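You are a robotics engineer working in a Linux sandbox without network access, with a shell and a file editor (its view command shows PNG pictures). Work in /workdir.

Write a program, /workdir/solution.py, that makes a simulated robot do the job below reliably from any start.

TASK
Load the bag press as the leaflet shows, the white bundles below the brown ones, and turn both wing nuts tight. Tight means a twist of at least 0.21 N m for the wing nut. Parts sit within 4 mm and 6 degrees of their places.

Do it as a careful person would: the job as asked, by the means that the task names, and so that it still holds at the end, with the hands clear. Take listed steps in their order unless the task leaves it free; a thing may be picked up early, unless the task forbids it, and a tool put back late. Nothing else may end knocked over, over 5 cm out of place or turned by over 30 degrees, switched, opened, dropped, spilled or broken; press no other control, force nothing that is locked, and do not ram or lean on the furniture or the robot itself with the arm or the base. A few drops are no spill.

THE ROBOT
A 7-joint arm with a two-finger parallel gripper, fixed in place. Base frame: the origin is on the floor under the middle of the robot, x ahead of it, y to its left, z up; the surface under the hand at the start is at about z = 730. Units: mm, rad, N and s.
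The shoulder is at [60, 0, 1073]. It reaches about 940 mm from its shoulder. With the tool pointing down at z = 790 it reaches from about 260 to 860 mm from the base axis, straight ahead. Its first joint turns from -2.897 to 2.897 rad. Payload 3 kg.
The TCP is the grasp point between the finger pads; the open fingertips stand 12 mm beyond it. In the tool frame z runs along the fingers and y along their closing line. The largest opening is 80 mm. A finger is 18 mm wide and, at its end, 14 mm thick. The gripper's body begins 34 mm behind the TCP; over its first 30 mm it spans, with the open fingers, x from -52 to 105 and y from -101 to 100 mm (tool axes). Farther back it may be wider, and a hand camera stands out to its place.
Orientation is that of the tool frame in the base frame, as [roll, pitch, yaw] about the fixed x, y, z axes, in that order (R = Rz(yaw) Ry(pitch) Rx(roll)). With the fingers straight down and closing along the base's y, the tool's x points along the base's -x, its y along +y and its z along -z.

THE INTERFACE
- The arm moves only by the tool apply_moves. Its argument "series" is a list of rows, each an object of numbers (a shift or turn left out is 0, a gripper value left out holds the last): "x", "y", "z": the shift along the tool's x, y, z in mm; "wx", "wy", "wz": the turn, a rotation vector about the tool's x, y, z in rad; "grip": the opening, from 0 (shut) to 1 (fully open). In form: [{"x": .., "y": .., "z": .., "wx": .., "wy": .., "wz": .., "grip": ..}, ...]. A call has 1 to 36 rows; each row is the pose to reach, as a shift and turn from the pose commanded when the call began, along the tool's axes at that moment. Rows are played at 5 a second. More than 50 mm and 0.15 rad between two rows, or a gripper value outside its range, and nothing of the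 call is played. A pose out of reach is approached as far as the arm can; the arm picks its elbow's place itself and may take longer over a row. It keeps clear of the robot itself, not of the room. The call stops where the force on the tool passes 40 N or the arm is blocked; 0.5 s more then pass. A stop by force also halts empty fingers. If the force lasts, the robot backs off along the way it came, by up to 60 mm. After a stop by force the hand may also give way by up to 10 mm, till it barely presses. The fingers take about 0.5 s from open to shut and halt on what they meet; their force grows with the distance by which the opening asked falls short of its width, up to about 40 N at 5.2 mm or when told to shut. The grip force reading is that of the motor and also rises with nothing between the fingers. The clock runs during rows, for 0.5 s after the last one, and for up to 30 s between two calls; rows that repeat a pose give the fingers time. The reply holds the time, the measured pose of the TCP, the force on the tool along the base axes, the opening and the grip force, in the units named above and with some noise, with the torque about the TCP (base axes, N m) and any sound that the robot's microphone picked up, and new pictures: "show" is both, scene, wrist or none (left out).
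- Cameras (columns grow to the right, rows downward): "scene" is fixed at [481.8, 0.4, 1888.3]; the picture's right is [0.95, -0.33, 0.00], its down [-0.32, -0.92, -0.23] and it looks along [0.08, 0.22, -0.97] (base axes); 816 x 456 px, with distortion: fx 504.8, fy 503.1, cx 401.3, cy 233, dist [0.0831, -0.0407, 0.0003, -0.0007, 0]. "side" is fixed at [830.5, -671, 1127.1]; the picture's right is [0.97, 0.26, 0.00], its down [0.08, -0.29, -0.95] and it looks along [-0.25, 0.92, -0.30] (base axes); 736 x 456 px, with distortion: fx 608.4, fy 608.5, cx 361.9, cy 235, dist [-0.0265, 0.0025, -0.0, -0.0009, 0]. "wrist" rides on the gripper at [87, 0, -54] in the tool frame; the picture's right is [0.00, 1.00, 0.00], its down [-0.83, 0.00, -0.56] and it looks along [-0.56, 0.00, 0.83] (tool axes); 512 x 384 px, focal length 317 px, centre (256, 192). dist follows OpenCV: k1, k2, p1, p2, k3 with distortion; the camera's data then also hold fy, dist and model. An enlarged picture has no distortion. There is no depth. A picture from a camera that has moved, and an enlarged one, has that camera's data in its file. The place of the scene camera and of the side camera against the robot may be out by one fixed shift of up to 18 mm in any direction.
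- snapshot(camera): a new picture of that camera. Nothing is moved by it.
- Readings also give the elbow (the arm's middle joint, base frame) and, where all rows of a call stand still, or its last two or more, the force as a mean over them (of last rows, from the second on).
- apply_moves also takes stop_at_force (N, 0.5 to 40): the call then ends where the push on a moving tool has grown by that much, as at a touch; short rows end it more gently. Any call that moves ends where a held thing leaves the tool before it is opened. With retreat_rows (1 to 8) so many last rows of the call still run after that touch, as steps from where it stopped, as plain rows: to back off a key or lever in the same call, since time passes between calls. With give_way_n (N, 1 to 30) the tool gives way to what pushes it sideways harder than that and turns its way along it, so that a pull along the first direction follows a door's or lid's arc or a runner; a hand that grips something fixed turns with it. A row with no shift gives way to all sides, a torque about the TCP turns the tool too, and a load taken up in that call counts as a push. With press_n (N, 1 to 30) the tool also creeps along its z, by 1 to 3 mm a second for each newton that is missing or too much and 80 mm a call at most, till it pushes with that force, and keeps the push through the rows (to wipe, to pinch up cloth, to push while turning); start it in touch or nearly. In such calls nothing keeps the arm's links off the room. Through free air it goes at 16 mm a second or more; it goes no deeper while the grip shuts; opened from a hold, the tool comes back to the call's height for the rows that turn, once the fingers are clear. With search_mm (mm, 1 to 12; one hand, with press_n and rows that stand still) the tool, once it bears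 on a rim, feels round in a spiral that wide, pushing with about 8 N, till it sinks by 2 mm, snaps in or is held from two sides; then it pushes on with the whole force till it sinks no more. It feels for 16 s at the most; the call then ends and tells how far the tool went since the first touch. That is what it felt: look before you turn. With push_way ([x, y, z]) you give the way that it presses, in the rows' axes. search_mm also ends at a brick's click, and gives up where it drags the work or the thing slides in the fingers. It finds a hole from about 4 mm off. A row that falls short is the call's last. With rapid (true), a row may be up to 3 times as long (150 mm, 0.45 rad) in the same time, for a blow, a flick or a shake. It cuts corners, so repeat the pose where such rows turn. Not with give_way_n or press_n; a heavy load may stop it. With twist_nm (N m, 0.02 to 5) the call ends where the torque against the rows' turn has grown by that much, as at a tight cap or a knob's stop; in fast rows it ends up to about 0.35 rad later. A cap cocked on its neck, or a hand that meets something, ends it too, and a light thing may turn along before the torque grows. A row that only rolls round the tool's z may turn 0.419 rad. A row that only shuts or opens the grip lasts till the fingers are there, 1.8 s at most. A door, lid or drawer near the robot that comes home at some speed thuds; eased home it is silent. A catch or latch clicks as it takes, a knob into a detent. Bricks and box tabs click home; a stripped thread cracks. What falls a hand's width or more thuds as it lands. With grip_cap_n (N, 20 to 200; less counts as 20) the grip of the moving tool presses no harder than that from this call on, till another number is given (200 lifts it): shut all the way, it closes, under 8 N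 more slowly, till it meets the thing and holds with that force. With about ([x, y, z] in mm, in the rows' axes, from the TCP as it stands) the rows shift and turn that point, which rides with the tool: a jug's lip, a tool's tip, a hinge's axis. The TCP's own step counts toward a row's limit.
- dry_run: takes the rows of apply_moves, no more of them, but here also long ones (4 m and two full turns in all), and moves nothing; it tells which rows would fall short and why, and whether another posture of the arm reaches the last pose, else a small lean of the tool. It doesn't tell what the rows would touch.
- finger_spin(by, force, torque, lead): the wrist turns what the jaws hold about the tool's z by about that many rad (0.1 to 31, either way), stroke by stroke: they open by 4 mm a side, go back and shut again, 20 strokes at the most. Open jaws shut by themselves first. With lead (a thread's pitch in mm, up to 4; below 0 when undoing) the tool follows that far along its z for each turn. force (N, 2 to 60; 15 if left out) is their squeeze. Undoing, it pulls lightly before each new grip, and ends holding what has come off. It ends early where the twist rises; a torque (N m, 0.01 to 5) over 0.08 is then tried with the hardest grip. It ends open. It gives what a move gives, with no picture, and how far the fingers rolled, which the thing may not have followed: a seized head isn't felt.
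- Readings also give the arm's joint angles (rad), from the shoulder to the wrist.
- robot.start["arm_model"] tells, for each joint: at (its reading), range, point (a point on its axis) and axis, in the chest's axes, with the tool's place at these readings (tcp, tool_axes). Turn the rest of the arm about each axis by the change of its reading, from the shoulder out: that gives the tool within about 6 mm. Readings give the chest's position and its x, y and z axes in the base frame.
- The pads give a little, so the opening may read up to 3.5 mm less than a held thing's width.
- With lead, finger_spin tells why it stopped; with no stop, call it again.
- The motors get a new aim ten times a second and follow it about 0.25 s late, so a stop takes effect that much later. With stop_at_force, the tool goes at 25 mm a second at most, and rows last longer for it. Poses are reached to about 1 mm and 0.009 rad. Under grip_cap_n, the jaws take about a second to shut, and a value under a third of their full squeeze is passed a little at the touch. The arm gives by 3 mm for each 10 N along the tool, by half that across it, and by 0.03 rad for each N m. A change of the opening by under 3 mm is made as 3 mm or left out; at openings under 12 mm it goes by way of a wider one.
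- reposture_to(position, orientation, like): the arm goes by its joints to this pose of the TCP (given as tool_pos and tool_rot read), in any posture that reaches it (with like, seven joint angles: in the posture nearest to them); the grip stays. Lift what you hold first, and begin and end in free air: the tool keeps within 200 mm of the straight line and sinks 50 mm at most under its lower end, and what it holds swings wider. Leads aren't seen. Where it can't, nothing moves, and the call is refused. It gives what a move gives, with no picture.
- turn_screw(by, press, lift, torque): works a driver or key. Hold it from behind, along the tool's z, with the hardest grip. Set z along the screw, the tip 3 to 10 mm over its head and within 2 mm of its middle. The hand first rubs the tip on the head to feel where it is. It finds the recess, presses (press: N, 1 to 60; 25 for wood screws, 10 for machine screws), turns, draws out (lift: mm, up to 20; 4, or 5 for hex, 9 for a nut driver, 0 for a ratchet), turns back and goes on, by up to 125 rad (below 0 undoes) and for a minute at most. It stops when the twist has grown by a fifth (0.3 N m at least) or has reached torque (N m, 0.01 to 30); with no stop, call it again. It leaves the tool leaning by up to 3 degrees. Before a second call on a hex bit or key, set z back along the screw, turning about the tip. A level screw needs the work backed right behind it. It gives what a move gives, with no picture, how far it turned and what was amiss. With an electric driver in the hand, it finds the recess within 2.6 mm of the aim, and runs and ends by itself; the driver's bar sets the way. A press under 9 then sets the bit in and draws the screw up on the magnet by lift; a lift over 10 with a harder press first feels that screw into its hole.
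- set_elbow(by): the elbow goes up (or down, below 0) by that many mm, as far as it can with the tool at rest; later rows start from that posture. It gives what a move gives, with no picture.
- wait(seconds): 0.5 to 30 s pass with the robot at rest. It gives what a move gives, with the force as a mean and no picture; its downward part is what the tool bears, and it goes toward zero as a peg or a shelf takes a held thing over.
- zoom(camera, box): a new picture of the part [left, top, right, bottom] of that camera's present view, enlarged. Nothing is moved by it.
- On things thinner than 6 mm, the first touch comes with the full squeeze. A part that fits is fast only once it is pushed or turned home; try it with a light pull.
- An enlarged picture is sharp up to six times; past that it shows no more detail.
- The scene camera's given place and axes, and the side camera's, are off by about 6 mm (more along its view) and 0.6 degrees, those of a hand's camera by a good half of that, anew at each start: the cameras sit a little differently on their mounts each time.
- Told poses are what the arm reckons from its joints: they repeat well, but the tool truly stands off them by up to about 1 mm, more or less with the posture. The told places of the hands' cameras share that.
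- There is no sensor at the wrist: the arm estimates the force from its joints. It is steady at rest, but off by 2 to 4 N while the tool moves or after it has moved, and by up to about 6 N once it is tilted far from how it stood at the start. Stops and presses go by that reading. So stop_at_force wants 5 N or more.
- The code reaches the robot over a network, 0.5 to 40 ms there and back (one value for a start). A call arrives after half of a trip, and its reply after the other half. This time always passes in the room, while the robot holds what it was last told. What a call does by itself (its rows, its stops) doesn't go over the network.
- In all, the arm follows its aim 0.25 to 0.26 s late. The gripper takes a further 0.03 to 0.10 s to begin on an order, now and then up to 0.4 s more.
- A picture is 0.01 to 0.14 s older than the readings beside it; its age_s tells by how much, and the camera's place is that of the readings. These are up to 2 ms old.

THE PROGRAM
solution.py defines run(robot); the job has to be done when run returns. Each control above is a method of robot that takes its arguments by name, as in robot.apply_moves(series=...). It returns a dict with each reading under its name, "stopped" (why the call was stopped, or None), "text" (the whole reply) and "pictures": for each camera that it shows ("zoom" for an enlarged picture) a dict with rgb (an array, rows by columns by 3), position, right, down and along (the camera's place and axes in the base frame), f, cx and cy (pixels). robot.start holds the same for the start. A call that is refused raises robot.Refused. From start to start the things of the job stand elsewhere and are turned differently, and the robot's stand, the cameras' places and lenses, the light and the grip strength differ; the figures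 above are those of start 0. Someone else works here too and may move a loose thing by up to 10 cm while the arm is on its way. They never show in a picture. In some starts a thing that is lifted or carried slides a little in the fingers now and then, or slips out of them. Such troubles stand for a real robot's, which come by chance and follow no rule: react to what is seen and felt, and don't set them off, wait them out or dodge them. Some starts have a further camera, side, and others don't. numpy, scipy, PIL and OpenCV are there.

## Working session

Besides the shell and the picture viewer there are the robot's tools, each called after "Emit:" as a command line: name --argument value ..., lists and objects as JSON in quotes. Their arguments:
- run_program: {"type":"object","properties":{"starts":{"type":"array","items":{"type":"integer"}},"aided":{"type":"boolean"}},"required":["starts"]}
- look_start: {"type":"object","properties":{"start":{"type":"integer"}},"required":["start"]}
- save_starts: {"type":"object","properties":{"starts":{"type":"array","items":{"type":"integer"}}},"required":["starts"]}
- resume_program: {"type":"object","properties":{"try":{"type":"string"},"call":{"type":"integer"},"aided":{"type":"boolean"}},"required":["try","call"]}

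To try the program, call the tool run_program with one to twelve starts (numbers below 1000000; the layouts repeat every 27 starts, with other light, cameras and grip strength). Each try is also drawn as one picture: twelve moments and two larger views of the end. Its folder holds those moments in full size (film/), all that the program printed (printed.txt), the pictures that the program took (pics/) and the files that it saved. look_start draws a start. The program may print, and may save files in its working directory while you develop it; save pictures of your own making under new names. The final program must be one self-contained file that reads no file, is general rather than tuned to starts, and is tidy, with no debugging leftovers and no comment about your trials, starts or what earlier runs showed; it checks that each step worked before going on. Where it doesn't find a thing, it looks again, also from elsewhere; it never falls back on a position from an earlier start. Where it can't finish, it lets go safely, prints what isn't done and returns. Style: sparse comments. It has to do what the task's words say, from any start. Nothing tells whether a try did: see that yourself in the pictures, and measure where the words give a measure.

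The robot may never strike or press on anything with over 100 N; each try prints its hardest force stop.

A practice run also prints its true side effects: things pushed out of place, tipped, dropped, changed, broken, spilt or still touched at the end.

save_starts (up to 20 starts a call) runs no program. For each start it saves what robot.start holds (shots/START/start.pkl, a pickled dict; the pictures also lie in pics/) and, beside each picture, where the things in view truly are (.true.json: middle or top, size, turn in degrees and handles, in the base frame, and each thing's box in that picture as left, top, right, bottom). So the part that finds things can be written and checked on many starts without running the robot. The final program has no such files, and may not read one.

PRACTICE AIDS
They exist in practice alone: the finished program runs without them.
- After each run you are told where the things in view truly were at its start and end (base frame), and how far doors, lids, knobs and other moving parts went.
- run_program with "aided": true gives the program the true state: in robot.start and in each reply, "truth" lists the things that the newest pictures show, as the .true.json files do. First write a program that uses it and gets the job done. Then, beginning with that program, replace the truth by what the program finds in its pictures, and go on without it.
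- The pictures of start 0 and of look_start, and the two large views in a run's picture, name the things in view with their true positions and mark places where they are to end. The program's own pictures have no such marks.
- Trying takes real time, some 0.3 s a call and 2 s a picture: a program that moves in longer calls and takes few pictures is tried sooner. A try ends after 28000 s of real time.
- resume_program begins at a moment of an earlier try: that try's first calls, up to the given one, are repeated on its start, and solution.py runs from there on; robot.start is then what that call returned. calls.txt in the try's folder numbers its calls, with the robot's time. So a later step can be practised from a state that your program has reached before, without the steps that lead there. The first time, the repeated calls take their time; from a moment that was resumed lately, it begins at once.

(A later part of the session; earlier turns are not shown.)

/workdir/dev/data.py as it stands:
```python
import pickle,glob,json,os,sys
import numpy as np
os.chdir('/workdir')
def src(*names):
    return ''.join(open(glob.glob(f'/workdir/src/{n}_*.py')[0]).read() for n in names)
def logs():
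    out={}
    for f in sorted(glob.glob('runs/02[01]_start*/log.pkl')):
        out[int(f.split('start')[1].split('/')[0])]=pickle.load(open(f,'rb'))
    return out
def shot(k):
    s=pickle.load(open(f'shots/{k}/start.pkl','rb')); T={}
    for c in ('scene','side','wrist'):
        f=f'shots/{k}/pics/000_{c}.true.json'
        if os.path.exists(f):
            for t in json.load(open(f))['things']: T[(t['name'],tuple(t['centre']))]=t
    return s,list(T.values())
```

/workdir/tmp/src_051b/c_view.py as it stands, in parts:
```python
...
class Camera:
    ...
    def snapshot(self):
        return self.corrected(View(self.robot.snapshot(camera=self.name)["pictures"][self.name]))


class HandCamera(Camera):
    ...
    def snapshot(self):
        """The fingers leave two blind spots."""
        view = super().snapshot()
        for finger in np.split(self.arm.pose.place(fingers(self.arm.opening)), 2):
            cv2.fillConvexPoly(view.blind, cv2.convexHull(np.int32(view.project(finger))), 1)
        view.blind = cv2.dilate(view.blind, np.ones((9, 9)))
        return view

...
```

```bash
cd /workdir; cat src/d_models.py src/e_find.py
```

```text
# ---------------------------------------------------------------- the parts
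# Each has its origin under its middle. An outline gives the points and tangents of the edges that an eye sees.

TABLE = 730.0
STUD_X = 108.0
STUD_HEIGHT = 142.0
RIB_HEIGHT = 8.0
SIZES = {
    "bed": (270, 90, 14), "white bundle": (160, 54, 16), "brown bundle": (160, 54, 16), "board": (256, 56, 10),
    "beam": (256, 56, 22), "rest": (200, 60, 8), "washer": (30, 30, 4), "nut": (18, 50, 26),
    "stud": (10, 10, STUD_HEIGHT), "metal": (44, 44, 20), "snag": (12, 10, 12),
}
ORDER = ("white bundle", "board", "white bundle", "board", "brown bundle", "board", "brown bundle", "beam")
WING = np.array([(7, 2.7), (12.3, 2.7), (24, 11.8), (24.8, 14.5), (24.8, 22), (23.6, 24.8), (21, 26), (17.5, 26),
                 (15, 24.3), (7, 11)])
WING_NORMALS = np.array([(b - a)[::-1] * [1, -1] / length(b - a) for a, b in zip(WING, WING[1:])])
HUB_RADIUS, HUB_HEIGHT, BORE_RADIUS = 9.0, 12.3, 5.2


def segment(a, b, gap=5.0):
    a, b = np.array(a, float), np.array(b, float)
    n = max(1, round(length(b - a) / gap))
    return a + np.outer((np.arange(n) + 0.5) / n, b - a), np.tile((b - a) / length(b - a), (n, 1))


def circle(middle, radius, n, facing=0.0, half=pi):
    angles = facing + half * ((np.arange(n) + 0.5) * 2 / n - 1)
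    cos, sin = np.cos(angles), np.sin(angles)
    return middle + radius * np.c_[cos, sin, np.zeros(n)], np.c_[-sin, cos, np.zeros(n)]


def flanks(middle, radius, bottom, top, eye, gap):
    """The two lines that bound an upright cylinder."""
    toward = eye - middle
    angle = math.acos(min(1, radius / max(length(toward[:2]), 1e-6)))
    feet = [middle + radius * way(heading(toward) + side * angle) for side in (-1, 1)]
    return [segment(at_height(foot, bottom), at_height(foot, top), gap) for foot in feet]


def joined(pieces):
    return np.vstack([piece[0] for piece in pieces]), np.vstack([piece[1] for piece in pieces])


def slab_outline(kind, eye):
    half = np.array(SIZES[kind]) / 2
    top = 2 * half[2]
    if eye[2] < half[2]:
        points, tangents = slab_outline(kind, at_height(eye, top - eye[2]))
        return points * [1, 1, -1] + top * UP, tangents
    pieces = []
    for axis, side in product((0, 1), (-1, 1)):
        face_shows = side * eye[axis] > half[axis]
        ends = np.zeros((2, 3))
        ends[:, axis] = side * half[axis]
        ends[:, 1 - axis] = np.array([-1, 1]) * (half[1 - axis] - 3)
        ends[:, 2] = 0 if face_shows and kind != "board" else top
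        pieces.append(segment(*ends, gap=8))
    if kind in ("board", "beam"):
        pieces += [circle(np.array([x, 0, top]), 6.2, 20) for x in (-STUD_X, STUD_X)]
    if "bundle" in kind:
        pieces += [segment((x, -24, top), (x, 24, top), 4) for x in (-15, 15)]
    return joined(pieces)


def stud_outline(eye):
    """With the origin in the middle of the tip."""
    tip = np.zeros(3)
    return joined([circle(tip, 4, 24), circle(-1.5 * UP, 5, 16, heading(eye), 1.8), *flanks(tip, 5, -7, -1.5, eye, 1)])


def washer_outline(eye):
    return joined([circle(4 * UP, 15, 48), circle(4 * UP, 5.5, 24), circle(0 * UP, 15, 14, heading(eye), 1.2)])


def tilt_of(thing):
    return math.acos(np.clip(thing.pose.R[2, 2], -1, 1))


def inside_nut(points):
    x, y, z = np.moveaxis(np.abs(points) * [1, 1, 0] + points * UP, -1, 0)
    r = np.hypot(x, y)
    hub = (r < HUB_RADIUS - 0.2) & (r > BORE_RADIUS + 0.2) & (z > 0.2) & (z < HUB_HEIGHT - 0.2)
    depth = np.stack([y, z], -1) @ WING_NORMALS.T - (WING[:-1] * WING_NORMALS).sum(1)
    return hub | ((x < 1.5) & (y > 7) & (depth.max(-1) < -0.3))


@cache
def nut_skin():
    hub = [circle(z * UP, HUB_RADIUS, 36)[0] for z in np.linspace(0, HUB_HEIGHT, 6)]
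    rim = np.vstack([segment((1.6, *a), (1.6, *b), 1)[0] for a, b in zip(WING, WING[1:])])
    return np.vstack(hub + [rim * [face, side, 1] for face, side in product((-1, 1), repeat=2)])


def nut_outline(eye):
    pieces = flanks(np.zeros(3), HUB_RADIUS, 0.5, HUB_HEIGHT - 0.5, eye, 1.5)
    for z, faces_eye in ((0, eye[2] < 0), (HUB_HEIGHT, eye[2] > HUB_HEIGHT)):
        pieces.append(circle(z * UP, HUB_RADIUS, 32))
        if faces_eye:
            pieces.append(circle(z * UP, BORE_RADIUS, 20))
    for side, face in product((-1, 1), (-1, 1)):
        for a, b, normal in zip(WING, WING[1:], WING_NORMALS):
            rim_shows = normal @ ((side * eye[1], eye[2]) - a) > 0
            if rim_shows != (face * eye[0] > 2):
                pieces.append(segment((1.6 * face, side * a[0], a[1]), (1.6 * face, side * b[0], b[1]), 1.6))
    points, tangents = joined(pieces)
    rays = eye - points
    rays /= np.linalg.norm(rays, axis=1, keepdims=True)
    seen = ~inside_nut(points[:, None] + np.arange(0, 30, 1.5)[:, None] * rays[:, None]).any(1)
    return points[seen], tangents[seen]


# ---------------------------------------------------------------- finding things by colour and size

COLOURS = {"table": (0, 0), "grey": (0.22, 0.04), "wood": (0.36, -0.24), "red": (0.95, -0.14)}
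COLOUR_OF = {"bed": "grey", "white bundle": "grey", "brown bundle": "wood", "board": "wood", "rest": "wood",
             "beam": "red"}


@dataclass(eq=False)
class Thing:
    kind: str
    pose: Pose
    score: float = 1.0


def colours_of(tones):
    """The nearest of the colours, for tones taken against the table's."""
    nearest = np.argmin([np.linalg.norm(tones[..., :2] - tone, axis=-1) for tone in COLOURS.values()], axis=0)
    return {name: nearest == i for i, name in enumerate(COLOURS)}


class Plan:
    """A view redrawn from straight above at one level, as maps of where each colour is."""

    def __init__(self, view, middle, half, level, grain):
        self.middle, self.grain, self.n = at_height(middle, level), grain, round(half / grain)
        steps = np.arange(-self.n, self.n + 1) * grain
        x, y = np.meshgrid(steps, steps)
        self.points = self.middle + np.dstack([x, y, np.zeros_like(x)])
        pixels = view.project(self.points)
        self.tones = sample(view.tones, pixels) - view.table_tone()
        self.seen = view.holds(pixels) & (sample(view.blind, pixels) == 0)
        self.maps = {name: np.float32(mask & self.seen) for name, mask in colours_of(self.tones).items()}

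    def depth(self, mask):
        """How far each point lies within the mask."""
        return np.minimum(cv2.distanceTransform(np.uint8(mask), cv2.DIST_L2, 5), 2 * self.n) * self.grain

    def broad(self, mask, radius):
        """The parts of the mask that a disc of this radius fits into."""
        return self.depth(self.depth(mask) < radius) < radius + 4

    def best(self, score, angles, count, spacing):
        """The best places for a pattern. score(mean) rates it; mean(colour, x0, x1, y0, y1) averages over a box."""
        size = (2 * self.n + 1,) * 2
        top, top_angle = np.full(size, -np.inf, np.float32), np.zeros(size, np.float32)
        for angle in angles:
            turn = cv2.getRotationMatrix2D((self.n, self.n), math.degrees(angle), 1)
            turned = {}

            def mean(colour, x0, x1, y0, y1):
                if colour not in turned:
                    turned[colour] = cv2.warpAffine(self.maps[colour], turn, size)
                box = [2 * round((d / self.grain - 1) / 2) + 1 for d in (x1 - x0, y1 - y0)]
                shift = np.array([[1, 0, -(x0 + x1) / 2 / self.grain], [0, 1, -(y0 + y1) / 2 / self.grain]])
                return cv2.warpAffine(cv2.blur(turned[colour], box), shift, size)

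            rated = cv2.warpAffine(score(mean), turn, size, flags=cv2.INTER_LINEAR | cv2.WARP_INVERSE_MAP)
            top_angle[rated > top] = angle
            top = np.maximum(top, rated)
        found = []
        for _ in range(count):
            _, value, _, (u, v) = cv2.minMaxLoc(top)
            found.append((value, Pose(self.points[v, u], yawed(float(top_angle[v, u])))))
            cv2.circle(top, (u, v), round(spacing / self.grain), -1.0, -1)
        return found


def find_slabs(view, kind, middle, half, grain, count, base=TABLE):
    x, y, height = np.array(SIZES[kind]) * [0.5, 0.5, 1]
    colour = COLOUR_OF[kind]
    plan = Plan(view, middle, half, base + height, grain)
    if kind == "bed":
        plan.maps[colour] *= ramp(plan.tones[..., 2], 0.3, 0)
    plan.maps["goes on"] = np.maximum(plan.maps[colour], ~plan.seen)
    if kind == "white bundle":
        # At the table's edge it runs on into the pale floor.
        plan.maps[colour] *= ramp(plan.tones[..., 2], -0.6, -0.3)
        floor = plan.broad(plan.maps[colour] > 0.5, 38)
        plan.maps[colour][floor] *= 0.65
        plan.maps["goes on"][floor] = 0
    ends = [(x + 2, x + 12, -y, y), (-x - 12, -x - 2, -y, y)]
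    sides = [(-x, x, y + 2, y + 12), (-x, x, -y - 12, -y - 2)]

    def score(mean):
        around = sum(mean("table", *box) for box in ends + sides) / 4
        return mean(colour, -x, x, -y, y) - np.maximum(*(mean("goes on", *box) for box in ends)) - 0.5 * (1 - around)

    found = plan.best(score, np.radians(np.arange(0, 180, 3)), count, 45)
    return [Thing(kind, pose.lifted_to(base), value) for value, pose in found if value > 0.45]


def find_leaflet(view, middle):
    """Its pose has the origin in the middle of its foot, and y pointing behind it."""
    def score(mean):
        beside = mean("table", 230, 260, 0, 30) + mean("table", -260, -230, 0, 30)
        return np.minimum(1 - mean("table", -205, 205, 0, 20), mean("table", -205, 205, -20, 0)) \
            + 0.25 * beside - mean("table", -200, 200, 20, 150) - 0.5

    plan = Plan(view, middle, 900, TABLE, 4)
    _, rough = plan.best(score, heading(middle) + np.radians(np.arange(-162, -17, 6)), 1, 0)[0]
    value, pose = Plan(view, rough.p, 340, TABLE, 2).best(score, rough.yaw + np.radians(np.arange(-5, 5.5)), 1, 0)[0]
    return [Thing("leaflet", pose, value)] if value > 0.55 else []


def over(thing, points, margin):
    local = np.abs(thing.pose.local(points))
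    return (local[..., 0] < SIZES[thing.kind][0] / 2 + margin) & (local[..., 1] < SIZES[thing.kind][1] / 2 + margin)


def find_metal(view, middle, half, grain, known, base=TABLE):
    """Small grey things: washers and nuts."""
    plan = Plan(view, middle, half, base + 14, grain)
    grey = np.uint8(plan.maps["grey"] * (plan.tones[..., 1] > -0.045))
    ground = plan.points + (plan.points - view.pose.p) * 14 / (view.pose.p[2] - base - 14)
    for thing, points in product(known, (plan.points, ground)):
        if COLOUR_OF.get(thing.kind) == "grey":
            grey[over(thing, points, 6)] = 0
        if thing.kind == "leaflet":
            x, y, _ = np.moveaxis(thing.pose.local(points), -1, 0)
            grey[(y > -8) & (np.abs(x) < 220 + 0.3 * y)] = 0
    if view.pixels_per_mm(plan.middle) > 0.65:
        # From close by, a part on the table's edge can be told from the grey floor beyond it.
        grey[plan.broad(grey, 22)] = 0
    grey = cv2.morphologyEx(grey, cv2.MORPH_OPEN, np.ones((round(5.5 / grain),) * 2))
    _, labels, stats, _ = cv2.connectedComponentsWithStats(grey)
    cut_off = np.unique(labels[plan.depth(np.pad(plan.seen[1:-1, 1:-1], 1)) < 8])
    grey[(stats[labels, 2:4].max(-1) * grain > 120) | np.isin(labels, cut_off)] = 0
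    rated = cv2.GaussianBlur(np.float32(grey), (0, 0), 12 / grain)
    found = []
    peaks = (rated == cv2.dilate(rated, np.ones((2 * round(12 / grain) + 1,) * 2))) & (rated > 0.08) & (rated < 0.75)
    for point, value in zip(plan.points[peaks], rated[peaks]):
        if all(length((point - other.pose.p)[:2]) > 24 for other in found):
            found.append(Thing("metal", frame(*point[:2], base), float(value)))
    return found


def fit_slab(view, kind, guess):
    spread = [4, 4, 0.5, 0, 0, 0.03]
    return fit_pose([view], lambda eye: slab_outline(kind, eye), guess, spread, [5, 3.5, 2.5, 1.5, 1.2])


def refit_slab(view, kind, guess):
    """The same, with a wider search where the first fit is poor."""
    first = fit_slab(view, kind, guess)
    if first[1] > 0.6:
        return first
    guesses = [guess @ frame(yaw=radians(turn)) for turn in range(-12, 13, 2)]
    second = fit_slab(view, kind, search_edges(view, lambda eye: slab_outline(kind, eye), guesses, 16, 1.5)[0][1])
    return max(first, second, key=lambda pair: pair[1])


def find_all_slabs(view, middle, half, grain, wanted, likely, least):
    """Up to the wanted number of each kind, no two in one place, with the least share of their edges showing."""
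    wanted, rated, things = dict(wanted), [], []
    for kind in filter(wanted.get, wanted):
        for slab in filter(likely, find_slabs(view, kind, middle, half, grain, wanted[kind] + 4)):
            pose, share = refit_slab(view, kind, slab.pose)
            if share > least:
                rated.append((slab.score + share, Thing(kind, pose.lifted_to(TABLE), share)))
    for _, thing in sorted(rated, key=lambda pair: -pair[0]):
        if wanted[thing.kind] and not any(over(other, thing.pose.p, 10) for other in things):
            wanted[thing.kind] -= 1
            things.append(thing)
    return things


def has_colour(view, kind, pose, table_tone):
    """Whether the face of a slab that is turned to the camera has its colour."""
    x, y, z = SIZES[kind]
    face = product(np.linspace(-0.45, 0.45, 10) * x, (-0.3 * y, 0.3 * y), [z * (pose.local(view.pose.p)[2] > z / 2)])
    tones = sample(view.tones, view.project(pose.place(list(face)))[None]) - table_tone
    return colours_of(tones)[COLOUR_OF[kind]].mean() > 0.7


def ways_to_fall(kind, stack):
    """A slab may lean with an end or a side raised, or lie on other things or on a stack this high."""
    lies = [(pitch, 0, 0) for pitch in (6, 13, 21, 30, 42, 55)] + [(0, roll, 0) for roll in (20, 45, 70, 90)]
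    lies += [(0, 0, 0), (0, 0, 16), (0, 0, stack), (0, 0, STUD_HEIGHT), (15, 0, stack), (30, 0, stack)]
    for pitch, roll, lift in lies:
        for yaw in range(0, 360 if pitch or roll else 180, 4):
            R = Rotation.from_euler("ZYX", [yaw, pitch, roll], degrees=True).as_matrix()
            yield Pose((lift - (skin_of(kind, 300) @ R.T)[:, 2].min()) * UP, R)


def fit_fallen(views, kind, guess):
    outline, spread = partial(slab_outline, kind), [8, 8, 10, 0.2, 0.12, 0.06]
    return Thing(kind, *fit_pose(views, outline, guess, spread, [9, 7, 5, 4, 3, 2, 1.5, 1.2]))


def find_fallen(views, kind, point, stack, table_tone):
    """Slabs of this kind near the point, however they lie; the best fits first."""
    lies, found, guesses = list(ways_to_fall(kind, stack)), [], []
    for view, step in product(views, product((-100, 0, 100), (-100, 0, 100), [0])):
        above = view.from_above(point + step + 25 * UP, 240, 2)
        found += search_edges(above, partial(slab_outline, kind), [lie.shifted(point + step) for lie in lies], 55, 2)
    for _, pose in sorted(found, key=lambda pair: -pair[0]):
        alike = sum(length(pose.p - other.p) < 30 and abs(pose.R[:, 0] @ other.R[:, 0]) > 0.985 for other in guesses)
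        if alike < 3 and any(has_colour(view, kind, pose, table_tone) for view in views):
            guesses.append(pose)
            if len(guesses) == 120:
                break
    slabs = [fit_fallen(views, kind, guess) for guess in guesses]
    return sorted((slab for slab in slabs if any(has_colour(view, kind, slab.pose, table_tone) for view in views)),
                  key=lambda slab: -slab.score)


def best_fit(view, outline, guesses, reach, grain, spread, tries):
    """Searches for a small part and refines the likeliest poses; gives the best one and its share of edges."""
    found = search_edges(view, outline, guesses, reach, grain)[:tries]
    reaches = grain * np.array([3, 2.5, 2, 1.5, 1, 0.8, 0.8])
    return max((fit_pose([view], outline, pose, spread, reaches) for _, pose in found), key=lambda pair: pair[1])


def fit_stud(view, point, reach, depth=0.0):
    """Its tip, up to reach beside the point and up to depth before or behind it."""
    sight = (view.pose.p - point) / length(view.pose.p - point)
    points = point + np.outer(np.unique(np.linspace(-depth, depth, 7)), sight)
    guesses = [frame(*p + np.array([i, j, 0]) * reach * 2 / 3) for p, i, j in product(points, (0, -1, 1), (0, -1, 1))]
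    return best_fit(view, stud_outline, guesses, reach / 3, 0.25, [1, 1, depth / 5, 0, 0, 0], 4 + 4 * (depth > 0))


def fit_washer(view, point, reach, levels):
    guesses = [Pose(at_height(point, z), np.eye(3)) for z in levels]
    return best_fit(view, washer_outline, guesses, reach, 0.6, [2, 2, 0.5, 0.01, 0.01, 0], len(levels))


def fit_leaning_washer(view, point, reach, prop):
    local = prop.pose.local(point)[:2]
    side = np.sign(local) * np.eye(2)[np.argmax(np.abs(local) - np.array(SIZES[prop.kind][:2]) / 2)]
    outward = yawed(prop.pose.yaw + heading(side))
    guesses = [Pose(at_height(point, TABLE + 15 * math.sin(tilt)), outward @ rotation([0, tilt, 0]))
               for tilt in np.radians(range(15, 56, 10))]
    return best_fit(view, washer_outline, guesses, reach, 0.6, [2, 2, 0.5, 0.03, 0.06, 0], 3)


def fit_nut(view, point, reach, base):
    """Tries the nut lying, rolled onto a wing, leaning on both wings and standing."""
    guesses = []
    for tilt, roll, step in ((88, 0, 10), (88, 22, 15), (88, -22, 15), (117, 0, 15), (0, 0, 10)):
        for yaw in range(0, 360 if tilt else 180, step):
            R = Rotation.from_euler("ZYZ", [yaw, tilt, roll], degrees=True).as_matrix()
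            guesses.append(Pose(at_height(point, base + (10 if tilt else 13)) - 13 * R[:, 2], R))
    return best_fit(view, nut_outline, guesses, reach, 0.8, [4, 4, 4, 0.15, 0.15, 0.15], 6)


def greyness(view, thing, table_tone):
    """The share of a washer or a nut's hub that has the colour of metal."""
    ring, _ = circle(4 * UP, 10, 24) if thing.kind == "washer" else circle(6 * UP, 7, 24)
    tones = sample(view.tones, view.project(thing.pose.place(ring))[None]) - table_tone
    return colours_of(tones)["grey"].mean()


def underside(thing):
    """The height of its lowest point."""
    points = {"washer": circle(0 * UP, 15, 16)[0], "nut": nut_skin()}.get(thing.kind, skin_of(thing.kind, 300))
    return thing.pose.place(points)[:, 2].min()


def slid_onto(thing, floor, eye):
    """Depth is the least certain, so a part is slid along the line of sight onto what it lies on."""
    sight = eye - middle_of(thing)
    return thing.pose.shifted(sight * (floor - underside(thing)) / sight[2])
```

```bash
cd /workdir; ls runs | tail -12; dev/lg 053 'DROP|= shift|Stopped|TROUBLE|Trouble' 170 | head -150
```

```text
052_start1090
052_start1095
052_start1099
052_start1107
053_start1082
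053_start1084
053_start1087
053_start1088
053_start1090
053_start1095
053_start1099
053_start1107
DROP washer 2 5 [174.7, -38.9, 195.1] -> [189 -47 2 tilt 0] [-108 0 132 tilt 0]
DROP washer 1 3 [131.8, -13.8, 195.0] -> 
DROP nut 7 12 [194.9, 1.4, 195.0] -> [148 7 11 tilt 84] [-108 -0 147 tilt 0]
= shift <553.4 379.3 864.0 h137.0/0.0> False <546.5 386.3 863.5 h137.3/0.4> F [-12.5, 13.4, -0.5] T 0.07 op 56.00 
= shift <553.2 379.2 864.0 h136.8/0.0> False <546.0 386.8 863.3 h137.3/0.5> F [-15.3, 12.1, 0.2] T 0.18 op 55.90 
= shift <553.6 379.2 864.0 h136.9/0.0> False <546.2 386.1 862.9 h137.1/0.5> F [-13.6, 12.4, -0.3] T 0.18 op 55.90 
= shift <553.5 379.1 864.0 h136.9/0.0> False <546.1 386.6 863.8 h137.2/0.4> F [-13.6, 12.2, -0.1] T 0.19 op 55.90 
= shift <553.4 378.7 864.0 h136.8/0.0> False <546.3 385.8 863.6 h137.2/0.4> F [-14.4, 11.6, -0.8] T 0.17 op 55.90 
= shift <553.6 378.8 864.0 h136.8/0.0> False <546.6 385.9 863.6 h137.3/0.4> F [-14.2, 12.2, -0.5] T 0.06 op 55.90 
= shift <553.4 378.7 864.0 h136.8/0.0> False <546.7 385.4 863.6 h137.2/0.4> F [-13.1, 12.1, 0.2] T 0.19 op 55.90 
= shift <553.8 379.0 864.0 h136.9/0.0> False <546.7 386.6 863.3 h137.3/0.5> F [-14.1, 14.4, 0.5] T 0.25 op 55.90 
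= shift <553.8 378.7 864.0 h136.9/0.0> False <546.8 385.9 863.9 h137.2/0.2> F [-13.9, 13.8, 1.1] T 0.14 op 55.90 
= shift <553.8 378.7 864.0 h136.9/0.0> False <547.1 385.5 863.4 h137.3/0.6> F [-13.6, 13.1, -0.7] T 0.23 op 55.90 
= shift <554.0 378.5 864.0 h136.8/0.0> False <546.6 386.6 863.5 h137.4/0.5> F [-14.2, 12.8, 0.1] T 0.17 op 55.90 
= shift <554.1 378.4 864.0 h136.8/0.0> False <546.7 385.9 863.4 h137.3/0.6> F [-15.0, 11.7, -0.6] T 0.36 op 55.90 
= shift <554.1 378.4 864.0 h136.9/0.0> False <547.2 385.4 863.2 h137.4/0.4> F [-11.9, 13.0, 0.1] T 0.11 op 55.90 
= shift <554.2 378.1 864.0 h136.8/0.0> False <547.2 385.2 863.0 h137.3/0.3> F [-14.3, 11.8, 0.2] T 0.23 op 55.90 
= shift <554.4 378.1 864.0 h136.8/0.0> False <547.2 384.7 863.4 h137.1/0.4> F [-13.6, 12.0, -1.0] T 0.13 op 55.90 
= shift <554.6 378.3 864.0 h137.0/0.0> False <548.0 385.3 863.6 h137.5/0.4> F [-13.4, 11.6, 1.1] T 0.27 op 55.90 
= shift <554.7 377.8 864.0 h136.8/0.0> False <547.9 384.9 863.2 h137.2/0.5> F [-13.6, 10.8, 0.5] T 0.13 op 55.90 
= shift <554.9 377.8 864.0 h136.9/0.0> False <547.8 385.4 863.6 h137.1/0.7> F [-14.5, 12.1, 1.3] T 0.01 op 55.90 
= shift <554.9 377.8 864.0 h136.9/0.0> False <547.0 385.6 863.1 h137.3/0.7> F [-14.8, 11.1, -0.2] T 0.10 op 55.90 
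= shift <555.0 377.7 864.0 h136.9/0.0> False <548.1 385.0 863.6 h137.3/0.4> F [-14.6, 11.1, 1.7] T 0.07 op 55.90 
= shift <555.1 377.7 864.0 h136.9/0.0> False <548.2 384.9 863.7 h137.4/0.4> F [-13.0, 13.1, 0.9] T 0.22 op 55.90 
= shift <555.0 377.7 864.0 h136.9/0.0> False <548.6 384.7 863.1 h137.5/0.4> F [-11.4, 12.4, -0.1] T 0.12 op 55.90 
= shift <555.2 377.6 864.0 h136.9/0.0> False <547.7 384.8 863.6 h137.3/0.6> F [-12.8, 12.8, -1.3] T 0.14 op 55.90 
= shift <555.5 377.3 864.0 h136.9/0.0> False <547.8 385.0 863.4 h137.3/0.4> F [-14.6, 12.9, 0.6] T 0.13 op 55.90 
= shift <555.4 377.3 864.0 h136.9/0.0> False <547.3 385.3 863.7 h137.3/0.4> F [-14.0, 12.0, -0.3] T 0.07 op 55.90 
= shift <555.2 377.4 864.0 h136.9/0.0> False <547.6 385.1 863.8 h137.2/0.8> F [-14.7, 12.1, -0.3] T 0.06 op 55.90 
= shift <555.4 377.1 864.0 h136.9/0.0> False <548.7 384.0 862.9 h137.3/0.5> F [-14.4, 12.2, 0.2] T 0.13 op 55.90 
= shift <555.5 376.9 864.0 h136.8/0.0> False <547.5 384.9 863.2 h137.1/0.5> F [-14.6, 11.5, -0.5] T 0.24 op 55.90 
= shift <555.7 376.8 864.0 h136.9/0.0> False <548.8 384.3 863.1 h137.4/0.2> F [-15.1, 11.2, 0.4] T 0.28 op 55.90 
= shift <555.8 376.9 864.0 h136.9/0.0> False <548.9 384.2 863.7 h137.4/0.8> F [-13.4, 11.1, 0.0] T -0.01 op 55.90 
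```

```bash
cd /workdir; cat dev/trace.py; cat dev/lg; cat dev/runlog.py; cat dev/ed.py
```

```text
# ======== dev trace
import traceback as _tb, time as _time, pickle as _pickle
_LOG=open('log.txt','w'); _D=[0]; _N=[0]; _P=[0]; _JOB=[None]; _TRUTH=[None]
def _f(x):
    if isinstance(x,Pose):
        e=Rotation.from_matrix(x.R)
        if x.R[2,2]<-.5: s='h%.1f/%.1f'%(math.degrees(x.yaw),math.degrees(math.asin(x.R[2,0])))
        else: s='%.1f/%.1f/%.1f'%tuple(e.as_euler('ZYX',degrees=True))
        return '<%.1f %.1f %.1f %s>'%(*x.p,s)
    if isinstance(x,Thing): return '%s%s%.2f'%(x.kind,_f(x.pose),x.score)
    if isinstance(x,Grasp): return 'G%s%d'%(_f(x.tool),x.opening)
    if isinstance(x,np.ndarray): return str(np.round(x,1).tolist()) if x.size<8 else 'arr'
    if isinstance(x,(list,tuple)): return '['+' '.join(_f(y) for y in x[:4])+(' +%d'%(len(x)-4) if len(x)>4 else '')+']'
    if isinstance(x,(float,np.floating)): return '%.2f'%x
    if isinstance(x,(str,int,bool,np.bool_)) or x is None: return str(x)
    return '.'
def say(*a): _LOG.write('  '*_D[0]+' '.join(x if isinstance(x,str) else _f(x) for x in a)+'\n'); _LOG.flush()
def _wrap(owner,name,deep=True,after=None):
    fn=getattr(owner,name) if owner else globals()[name]
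    def w(*a,**k):
        b=a[1:] if owner else a
        if deep: say('>',name,*b,'#%d'%_N[0]); _D[0]+=1
        try: r=fn(*a,**k)
        except Trouble as e:
            if deep: _D[0]-=1
            if not getattr(e,'said',0): say('!!',name,str(e)); e.said=1
            raise
        if deep: _D[0]-=1
        if not deep: say('=',name,*b,'->',r,*(after(a[0]) if after else ()))
        elif r is not None or after: say('<',name,r,*(after(a[0]) if after else ()))
        return r
    if owner: setattr(owner,name,w)
    else: globals()[name]=w
for _n in 'lay_slab slab_laid after_fall clear_fallen move_slab put_washer put_nut start_nut raise_nut stand_nut screw tighten recover pick hold_over'.split():
    if hasattr(Job,_n): _wrap(Job,_n)
for _n in 'take set_down drag pull_down shift_press'.split(): _wrap(Hand,_n)
for _n in 'get_bearings measure_slab measure_metal check fallen_slab'.split(): _wrap(Eyes,_n)
for _n in 'top_slab nut_on slabs_in washer_on identify stud_tip'.split(): _wrap(Eyes,_n,False)
_wrap(Eyes,'adjust',False,lambda s:(s.room.bed,s.wrist.mount,s.wrist.base))
_wrap(Eyes,'register',False,lambda s:(s.scene.base,))
_wrap(Eyes,'look_around',False,lambda s:tuple(s.room.of('metal')))
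_wrap(Eyes,'look_beside_press',False,lambda s:tuple(s.room.of('metal')))
_ff=find_fallen
def find_fallen(*a):
    r=_ff(*a); d=[]
    for t in r:
        if all(length(t.pose.p-o.pose.p)>15 for o in d): d.append(t)
    say('. find_fallen',*d[:4])
    if _TRUTH[0]: say('. truth',*['%s yaw %s tilt %s'%(t['centre'],t['yaw'],t['tilt']) for t in _TRUTH[0].values() if _NAME.get(t['name'])==a[1]])
    return r
_ih=Eyes.in_hand
def _ih2(s):
    a=s.hand.held.pose; r=_ih(s); say('= in_hand',s.hand.held.kind,s.hand.held.pose.p-a.p,np.degrees(turn_between(a.R,s.hand.held.pose.R)),r); return r
Eyes.in_hand=_ih2
def _after(name,who,show):
    fn=globals()[name]
    def w(*a):
        import sys
        r=fn(*a)
        if sys._getframe(1).f_code.co_name in who: say('.',name,show(r))
        return r
    globals()[name]=w
_after('fit_stud',['stud_tip'],lambda r:r[1]); _after('fit_washer',['washer_on','identify'],lambda r:r); _after('fit_nut',['identify'],lambda r:r); _after('best_fit',['nut_on'],lambda r:r); _after('greyness',['nut_on','<listcomp>','identify'],lambda r:r)
_pl=Arm.play
def _pl2(s,*a,**k):
    import sys
    r=_pl(s,*a,**k)
    if sys._getframe(1).f_code.co_name=='start_nut': say('= pull',*_st(s))
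    return r
Arm.play=_pl2
_wrap(Eyes,'find_bed',False,lambda s:(s.room.bed,))
_wrap(Eyes,'find_studs',False,lambda s:(s.room.bed,))
_wrap(Eyes,'read_scene',False,lambda s:tuple(s.room.things))
_st=lambda s:(s.pose,'F',np.array(s.reply['force']),'T',s.reply['ft_torque'][2],'op',s.opening,str(s.reply['stopped'] or '')[15:45])
for _n in 'lower roll grip'.split(): _wrap(Arm,_n,False,_st)
_wrap(Arm,'settle',False,lambda s:(s.pose,))
_wrap(Planner,'drag',False)
_fp=fit_pose
def fit_pose(views,outline,guess,spread,reaches):
    r=_fp(views,outline,guess,spread,reaches)
    import sys
    if sys._getframe(1).f_code.co_name=='check' or sys._getframe(2).f_code.co_name=='check': say('fit',guess.inverse()@r[0],r[1])
    return r
_NAME={'press bed':'bed','white bag bundle':'white bundle','brown bag bundle':'brown bundle','press board':'board','press beam':'beam','wing nut':'nut'}
class _Robot:
    def __init__(s,r): s._r=r; s.start=r.start; s.Refused=r.Refused
    def __getattr__(s,n):
        fn=getattr(s._r,n)
        def w(**k):
            o=fn(**k); _N[0]+=1
            if n in('snapshot','zoom'):
                say('pic #%d %s'%(_N[0],k['camera']))
                j=_JOB[0]; T=o.get('truth')
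                if T: _TRUTH[0]={i:t for i,t in enumerate(T)}
                import sys
                if T and sys._getframe(3).f_code.co_name=='nut_on':
                    m=j.arm.pose.p
                    say('  truth stud',*[np.array(min((t for t in T if t['name']==x),key=lambda t:length(np.array(t['centre'])-m),default={'centre':[0]})['centre']) for x in('wing nut','washer')])
                if T and j and j.hand.held:
                    mine=j.arm.pose@j.hand.held.pose; m=middle_of(Thing(j.hand.held.kind,mine))
                    t=min(T,key=lambda t:length(np.array(t['centre'])-m)); say('  truth held',t['name'],(np.array(t['centre'])-m)@j.arm.pose.R,wrap(t['yaw']-math.degrees(mine.yaw),180),t['tilt'])
            if n=='reposture_to': say('reposture #%d'%_N[0])
            if o.get('stopped') and not(k.get('stop_at_force') or k.get('twist_nm')): say('STOP #%d'%_N[0],str(o['stopped']))
            for key in set(o)-set(s.start)-{'truth','mean force','stops so far','stops so far 1',*[x for x in o if x.startswith(('stopped','stops so'))],"joints allow a turn about the tool's z of"}:
                if n=='apply_moves': say('key',key,str(o[key])[:80])
            return o
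        return w
_init=Job.__init__
def _i(s,r): _init(s,r); _JOB[0]=s
Job.__init__=_i
_run=run
def run(robot):
    t=_time.process_time()
    try: _run(_Robot(robot))
    except Exception: say(_tb.format_exc()); print(_tb.format_exc()[-600:])
    say('END calls',_N[0],'cpu',_time.process_time()-t,'time',_JOB[0].arm.reply['time_s'])
    print('calls',_N[0],'troubles:',' | '.join(l.strip()[3:].replace('stopped in row','row').split(';')[0][:60] for l in open('log.txt') if l.strip().startswith('!!'))[:500])
    if 'truth' in robot.start:
        T=robot.snapshot(camera='scene')['truth']; b=[t for t in T if t['name']=='press bed']
        if b:
            B=Pose(at_height(b[0]['centre'],0),yawed(radians(b[0]['yaw'])))
            say('FINAL',' '.join('%s(%.0f,%.0f,%.0f,%.0f)'%(_NAME.get(t['name'],t['name'])[:3],*B.local(t['centre']),wrap(t['yaw']-b[0]['yaw'],180)*(t['size'][0]>100)) for t in sorted(T,key=lambda t:t['centre'][2]) if t['name'] not in('press bed','washer rest','leaflet')))
_dr=Planner.drag
def _dr2(s,slab,upright):
    r=_dr(s,slab,upright)
    if r is None:
        say('room',*s.room.things)
        _pickle.dump(([(t.kind,t.pose.p,t.pose.R,t.score) for t in s.room.things],s.room.area,s.room.bed.p,s.room.bed.R,len(s.room.parts)),open('room%d.pkl'%_N[0],'wb'))
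    return r
Planner.drag=_dr2
#!/bin/bash
# lg RUN_START [pattern]
f=$(ls -d /workdir/runs/$1*/log.txt | head -1)
grep -v -e '^ *pic #' -e 'key joints' -e 'key mean' -e 'key stops so' -e 'reposture #' $f | sed 's/^ *//; s/ -> None//; s#/0.0/0.0>#>#g' | grep -E "${2:-.}" | cut -c1-${3:-170}
exec(open('/workdir/dev/data.py').read()); exec(src('a','b','c','d','e','f'))
import re
from PIL import Image
np.set_printoptions(precision=2,suppress=True,linewidth=200)
def P(s):
    a=s.split(); return Pose(np.array(a[:3],float),Rotation.from_euler('ZYX',[float(x) for x in a[3].split('/')],degrees=True).as_matrix())
class Run:
    def __init__(s,name):
        s.dir=glob.glob(f'runs/{name}')[0]; s.lines=[l.strip() for l in open(s.dir+'/log.txt')]
        a=[l for l in s.lines if l.startswith('= adjust')][-1]; s.bed,s.mount,s.base=[P(x) for x in re.findall(r'<([^>]*)>',a.split('->')[1])]
        s.files=dict(zip([int(l.split()[1][1:]) for l in s.lines if l.startswith('pic #')],sorted((f for f in glob.glob(s.dir+'/pics/*.png') if '/000_' not in f),key=lambda f:int(f.split('/')[-1].split('_')[0]))))
        r=[l for l in s.lines if l.startswith('= register')]
        s.scene=P(re.findall(r'<([^>]*)>',r[-1].split('->')[1])[0]) if r else frame()
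    def view(s,n):
        f=s.files[n]; pic=json.load(open(f[:-3]+'json')); pic['rgb']=np.array(Image.open(f).convert('RGB'))
        v=View(pic); v.raw=pic['rgb']; v.pose=s.scene@v.told if 'scene' in f else s.base@v.told@s.mount
        return v
    def pic_before(s,i):
        while not s.lines[i].startswith('pic #'): i-=1
        return int(s.lines[i].split()[1][1:])
    def table(s):
        return s.view([int(l.split()[1][1:]) for l in s.lines if l.startswith('pic #') and 'wrist' in l][1]).table_tone()
def draw(v,pose,outline,s=1,im=None):
    if im is None: im=cv2.resize(v.raw,None,fx=s,fy=s,interpolation=cv2.INTER_CUBIC)
    for u in v.project(pose.place(outline(pose.local(v.pose.p))[0])): cv2.circle(im,tuple(int(c) for c in np.round((u+.5)*s-.5)),1,(255,0,255),-1)
    return im
def sheet(ims,cols,out='tmp/m1.png',scale=1):
    ims=[cv2.resize(i,None,fx=scale,fy=scale,interpolation=cv2.INTER_AREA) for i in ims]; ims+=[ims[0]*0]*(-len(ims)%cols)
    Image.fromarray(np.vstack([np.hstack(ims[i:i+cols]) for i in range(0,len(ims),cols)])).save(out)
import glob
def path(n): return glob.glob(f'/workdir/src/{n}_*.py')[0]
def sub(n, old, new):
    s=open(path(n)).read(); assert s.count(old)==1,(n,old,s.count(old)); open(path(n),'w').write(s.replace(old,new))
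def between(n, a, b, new):
    s=open(path(n)).read(); assert s.count(a)==1,(n,a,s.count(a)); i=s.index(a); j=s.index(b,i) if b else len(s); open(path(n),'w').write(s[:i]+new+s[j:])
```

```bash
cd /workdir; ls runs/053_start1082; grep -n '= shift' runs/053_start1082/log.txt | head -2; grep -n -B14 -A8 -m1 '= shift' runs/053_start1082/log.txt | cut -c1-200; grep -n '35' runs/053_start1082/calls.txt | grep -i stop | head -3 | cut -c1-400; sed -n 1,3p runs/053_start1082/calls.txt | cut -c1-300
```

```text
calls.txt
film
film.png
log.txt
pics
printed.txt
solution.py
904:        = shift <553.4 379.3 864.0 h137.0/0.0> False <546.5 386.3 863.5 h137.3/0.4> F [-12.5, 13.4, -0.5] T 0.07 op 56.00 
936:        = shift <553.2 379.2 864.0 h136.8/0.0> False <546.0 386.8 863.3 h137.3/0.5> F [-15.3, 12.1, 0.2] T 0.18 op 55.90 
890-      > measure_metal metal<340.4 566.6 730.0 0.0/0.0/0.0>0.38 #775
891-        pic #777 wrist
892-        . fit_nut [<335.1 557.6 738.2 -45.9/67.1/-77.2> 0.72]
893-        . fit_washer [<344.0 572.6 730.0 0.0/-0.0/-0.0> 0.20]
894-        . greyness 1.00
895-        = identify . metal<340.4 566.6 730.0 0.0/0.0/0.0>0.38 -> nut<335.1 557.6 738.2 -45.9/67.1/-77.2>0.72
896-        reposture #779
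897-        pic #780 wrist
898-      < measure_metal nut<334.7 557.1 739.7 -45.5/66.6/-76.5>0.74
899-      > shift_press <-108.0 0.0 134.0 h0.0/0.0> <474.4 453.0 730.0 137.0/0.0/0.0> #780
900-        reposture #782
901-        = settle <538.0 393.7 896.0 h137.0/0.0> -> None <538.3 393.6 896.3 h137.0/0.3>
902-        = lower 864.03 8 -> True <538.4 393.6 863.7 h137.0/0.3> F [-0.3, 0.2, 0.9] T 0.11 op 69.90 
903-        = grip 0 -> 55.90 <538.4 393.7 864.1 h137.0/0.3> F [-0.3, 0.4, 0.7] T 0.11 op 55.90 
904:        = shift <553.4 379.3 864.0 h137.0/0.0> False <546.5 386.3 863.5 h137.3/0.4> F [-12.5, 13.4, -0.5] T 0.07 op 56.00 
905-        = grip 70 -> 69.90 <546.4 386.3 863.3 h137.3/0.5> F [-0.5, 0.3, -0.4] T 0.08 op 69.90 
906-      pic #795 wrist
907-      . fit_stud 0.37
908-      = stud_tip -1 2.39 -> None
909-      pic #797 wrist
910-      . fit_stud 0.89
911-      = stud_tip 1 2.39 -> [380.4, 541.1, 872.0]
912-      pic #799 wrist
1 2.2 s apply_moves
2 3.5 s reposture_to
3 5.6 s apply_moves
```

```bash
cd /workdir; for s in 1084 1087 1088 1090 1107 1095 1099; do echo "== $s"; dev/lg 053_start$s 'DROP|= shift|!!' 150 | awk '/= shift/{n++; if(n>7) next} {print}' | head -22; done
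```

```text
== 1084
!! hold_over the board slipped out
!! pull_down the fingers found nothing to press on
DROP washer 4 6 [135.5, -15.7, 195.0] -> [151 -22 2 tilt 0] [-109 0 131 tilt 0]
!! put_washer dropped on purpose
= shift <462.5 281.0 864.0 h135.1/0.0> True <458.6 285.0 864.0 h135.5/0.2> F [-12.9, 13.0, 2.0] T -0.12 op 56.00 
= shift <463.1 280.3 864.0 h135.1/0.0> False <457.0 286.0 864.3 h135.4/0.3> F [-14.9, 13.2, 1.5] T 0.01 op 56.00 
= shift <463.3 280.0 864.0 h135.1/0.0> False <458.2 285.0 863.3 h135.4/0.0> F [-13.0, 13.7, 2.9] T 0.02 op 56.00 
!! find_studs the studs aren't to be seen
= shift <464.2 280.9 864.0 h135.4/0.0> False <459.6 285.7 864.3 h135.9/0.2> F [-12.4, 14.6, 2.0] T -0.04 op 56.00 
= shift <463.9 279.7 864.0 h135.1/0.0> False <458.7 284.6 863.8 h135.4/0.4> F [-15.7, 14.2, 2.2] T 0.01 op 56.00 
!! find_studs the studs aren't to be seen
= shift <465.0 280.6 864.0 h135.4/0.0> False <459.2 286.5 864.0 h135.8/0.3> F [-14.7, 12.8, 2.8] T 0.09 op 56.00 
= shift <464.2 279.3 864.0 h135.1/0.0> False <458.7 284.7 863.8 h135.3/0.1> F [-14.6, 15.1, 0.3] T 0.14 op 56.00 
!! find_studs the studs aren't to be seen
!! find_studs the studs aren't to be seen
!! find_studs the studs aren't to be seen
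!! find_studs the studs aren't to be seen
!! find_studs the studs aren't to be seen
!! find_studs the studs aren't to be seen
!! find_studs the studs aren't to be seen
!! put_washer no washer is to be found within reach
!! put_washer no washer is to be found within reach
== 1087
!! check the board isn't where it was
DROP washer 1 5 [170.7, -74.6, 195.1] -> [-108 1 131 tilt 0] [169 -76 2 tilt 0]
!! put_washer dropped on purpose
DROP washer 0 3 [147.2, -48.0, 195.3] -> [-108 1 131 tilt 0] [162 -65 2 tilt 0]
!! put_washer dropped on purpose
DROP nut 6 13 [215.7, -36.7, 195.0] -> [-109 1 147 tilt 0] [217 -43 13 tilt 0]
!! start_nut dropped on purpose
DROP nut 5 9 [174.7, -22.2, 195.1] -> [-110 1 147 tilt 0] [181 -23 13 tilt 0]
!! start_nut dropped on purpose
DROP nut 3 5 [141.0, -9.6, 195.1] -> [-109 1 147 tilt 0] [161 -16 13 tilt 0]
!! start_nut dropped on purpose
= shift <560.8 -179.5 864.0 h97.5/0.0> False <560.4 -171.4 862.9 h98.1/0.4> F [-5.6, 20.2, 2.1] T -0.02 op 55.90 
DROP nut 3 10 [148.7, -12.3, 195.1] -> [-109 1 147 tilt 0] [150 -13 13 tilt 0]
!! start_nut dropped on purpose
= shift <560.6 -180.7 864.0 h97.6/0.0> False <560.1 -172.6 863.1 h98.1/0.4> F [-2.6, 20.0, 0.5] T 0.09 op 55.90 
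!! find_studs the studs aren't to be seen
= shift <562.8 -183.9 864.0 h98.0/0.0> False <562.1 -176.7 862.8 h98.3/0.6> F [-3.5, 16.4, -0.5] T 0.10 op 55.90 
== 1088
DROP washer 1 5 [200.1, -29.7, 195.1] -> [190 -34 10 tilt 0] [-108 0 132 tilt 0]
!! put_washer dropped on purpose
= shift <350.0 415.5 864.0 h-52.7/0.0> False <344.8 422.0 864.9 h-52.5/-0.4> F [-11.9, 17.5, 2.2] T -0.09 op 55.80 
DROP washer 1 3 [137.4, -13.2, 195.0] -> [146 -10 9 tilt 148] [-108 -0 132 tilt 0]
!! put_washer dropped on purpose
= shift <487.3 234.7 864.0 h127.3/0.0> True <484.7 238.9 864.0 h127.5/0.4> F [-8.5, 12.7, 0.5] T 0.08 op 55.80 
= shift <496.2 222.7 864.0 h127.4/0.0> False <491.0 228.2 863.7 h127.8/0.4> F [-12.7, 18.6, -0.1] T -0.11 op 55.80 
!! put_washer no washer is to be found within reach
!! put_washer no washer is to be found within reach
!! put_washer no washer is to be found within reach
== 1090
DROP washer 3 5 [136.3, -26.6, 194.9] -> [145 -14 10 tilt 33] [-108 -1 131 tilt 0]
!! put_washer dropped on purpose
= shift <572.4 311.8 864.1 h131.0/0.0> False <566.3 319.6 863.5 h131.4/0.4> F [-14.0, 16.1, 3.9] T -0.11 op 56.00 
= shift <572.4 311.2 864.1 h130.9/0.0> False <565.2 319.8 863.6 h131.2/0.5> F [-15.0, 16.8, 1.4] T -0.08 op 56.00 
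= shift <573.5 310.5 864.1 h131.0/0.0> False <568.0 317.1 863.4 h131.4/0.5> F [-13.2, 14.4, 2.0] T -0.03 op 56.00 
= shift <576.9 306.5 864.1 h131.1/0.0> False <571.8 313.6 863.3 h131.7/0.2> F [-11.5, 14.5, 1.6] T 0.06 op 56.00 
= shift <583.2 299.8 864.1 h131.2/0.0> False <578.7 306.5 864.8 h131.7/0.6> F [-11.4, 10.7, 1.0] T -0.07 op 56.00 
!! put_washer no washer is to be found within reach
!! put_washer no washer is to be found within reach
!! put_washer no washer is to be found within reach
!! put_washer no washer is to be found within reach
== 1107
DROP washer 3 5 [136.0, -25.5, 194.9] -> [159 -43 2 tilt 180] [-108 1 132 tilt 0]
!! put_washer dropped on purpose
= shift <382.6 401.4 864.1 h-41.6/0.0> False <377.3 405.6 864.5 h-41.1/0.1> F [-12.8, 10.7, 0.2] T -0.09 op 55.90 
= shift <391.6 393.2 864.1 h-41.4/0.0> False <385.3 398.2 864.5 h-40.8/-0.2> F [-14.3, 10.9, -0.2] T -0.07 op 55.90 
DROP washer 1 3 [131.8, -15.9, 195.0] -> [267 40 2 tilt 180] [-107 -0 132 tilt 0]
!! put_washer dropped on purpose
!! set_down something is in the way where the nut was to go
DROP nut 1 14 [280.5, -15.8, 195.1] -> [-108 1 147 tilt 0] [290 -16 13 tilt 0]
!! start_nut dropped on purpose
DROP nut 8 13 [161.5, -11.5, 194.9] -> [-108 0 147 tilt 0] [167 -13 13 tilt 0]
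!! start_nut dropped on purpose
DROP nut 2 10 [152.8, -6.5, 195.0] -> [-108 1 147 tilt 0] [151 -8 13 tilt 0]
!! start_nut dropped on purpose
= shift <563.2 242.8 864.1 h138.8/0.0> False <557.2 248.8 863.1 h139.3/0.4> F [-14.4, 10.7, 3.1] T 0.20 op 55.90 
= shift <572.1 234.9 864.1 h138.9/0.0> False <567.4 240.3 863.6 h139.6/0.2> F [-10.7, 11.1, 0.9] T 0.16 op 55.90 
DROP nut 4 10 [139.2, -7.5, 195.0] -> [-108 -0 147 tilt 0] [196 105 9 tilt 90]
!! start_nut dropped on purpose
== 1095
!! hold_over the board slipped out
DROP washer 0 5 [110.4, 143.1, 195.1] -> [108 142 15 tilt 160] [-108 0 132 tilt 0]
!! put_washer dropped on purpose
!! put_washer no washer is to be found within reach
!! put_washer no washer is to be found within reach
!! put_washer no washer is to be found within reach
!! put_washer no washer is to be found within reach
== 1099
!! check the board isn't where it was
DROP washer 3 6 [143.6, -59.6, 195.1] -> [154 -76 2 tilt 0] [-108 0 132 tilt 0]
!! put_washer dropped on purpose
DROP washer 0 3 [136.4, -47.9, 195.0] -> [155 -74 2 tilt 0] [-108 0 132 tilt 0]
!! put_washer dropped on purpose
DROP nut 5 10 [173.7, -52.0, 195.1] -> [177 -55 13 tilt 0] [-107 -0 147 tilt 0]
!! start_nut dropped on purpose
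DROP nut 0 5 [238.0, -62.7, 195.1] -> [338 -95 13 tilt 180] [-108 -0 147 tilt 0]
!! start_nut dropped on purpose
!! stand_nut no nut is to be found within reach
!! stand_nut no nut is to be found within reach
!! stand_nut no nut is to be found within reach
```

```bash
cd /workdir; sed -n 779,796p runs/053_start1082/calls.txt; cat > solution.py <<'EOF'
def run(robot):
    s = robot.start
    print(s['tool_pos'], s['opening'])
    def bed():
        T = robot.snapshot(camera='scene')['truth']
        print([(t['name'], t['centre'], t['yaw'], t['tilt']) for t in T if t['name'] in ('press bed', 'press beam')])
    bed()
    r = robot.apply_moves(series=[{'x': -2.0 * i} for i in range(1, 12)] + [{'x': -22}], stop_at_force=35)
    print(r['text'][:700]); bed()
    r = robot.apply_moves(series=[{'x': -2.0 * i} for i in range(1, 12)] + [{'x': -22}], stop_at_force=35)
    print(r['text'][:500]); bed()
    r = robot.apply_moves(series=[{'x': 2.0 * i} for i in range(1, 18)] + [{'x': 34}])
    print(r['text'][:500]); bed()
    r = robot.apply_moves(series=[{'grip': .9}]*2)
    print(r['text'][:300]); bed()
EOF
```

```text
779 1201.7 s reposture_to
780 1201.7 s zoom
781 1213.0 s apply_moves
782 1214.0 s reposture_to
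783 1215.0 s apply_moves
784 1215.9 s apply_moves
785 1216.8 s apply_moves
786 1217.8 s apply_moves
787 1218.7 s apply_moves
788 1221.3 s apply_moves
789 1222.4 s apply_moves
790 1225.3 s apply_moves
791 1226.9 s apply_moves
792 1228.0 s apply_moves
793 1228.9 s apply_moves
794 1230.0 s apply_moves
795 1230.1 s zoom
796 1232.0 s apply_moves
```

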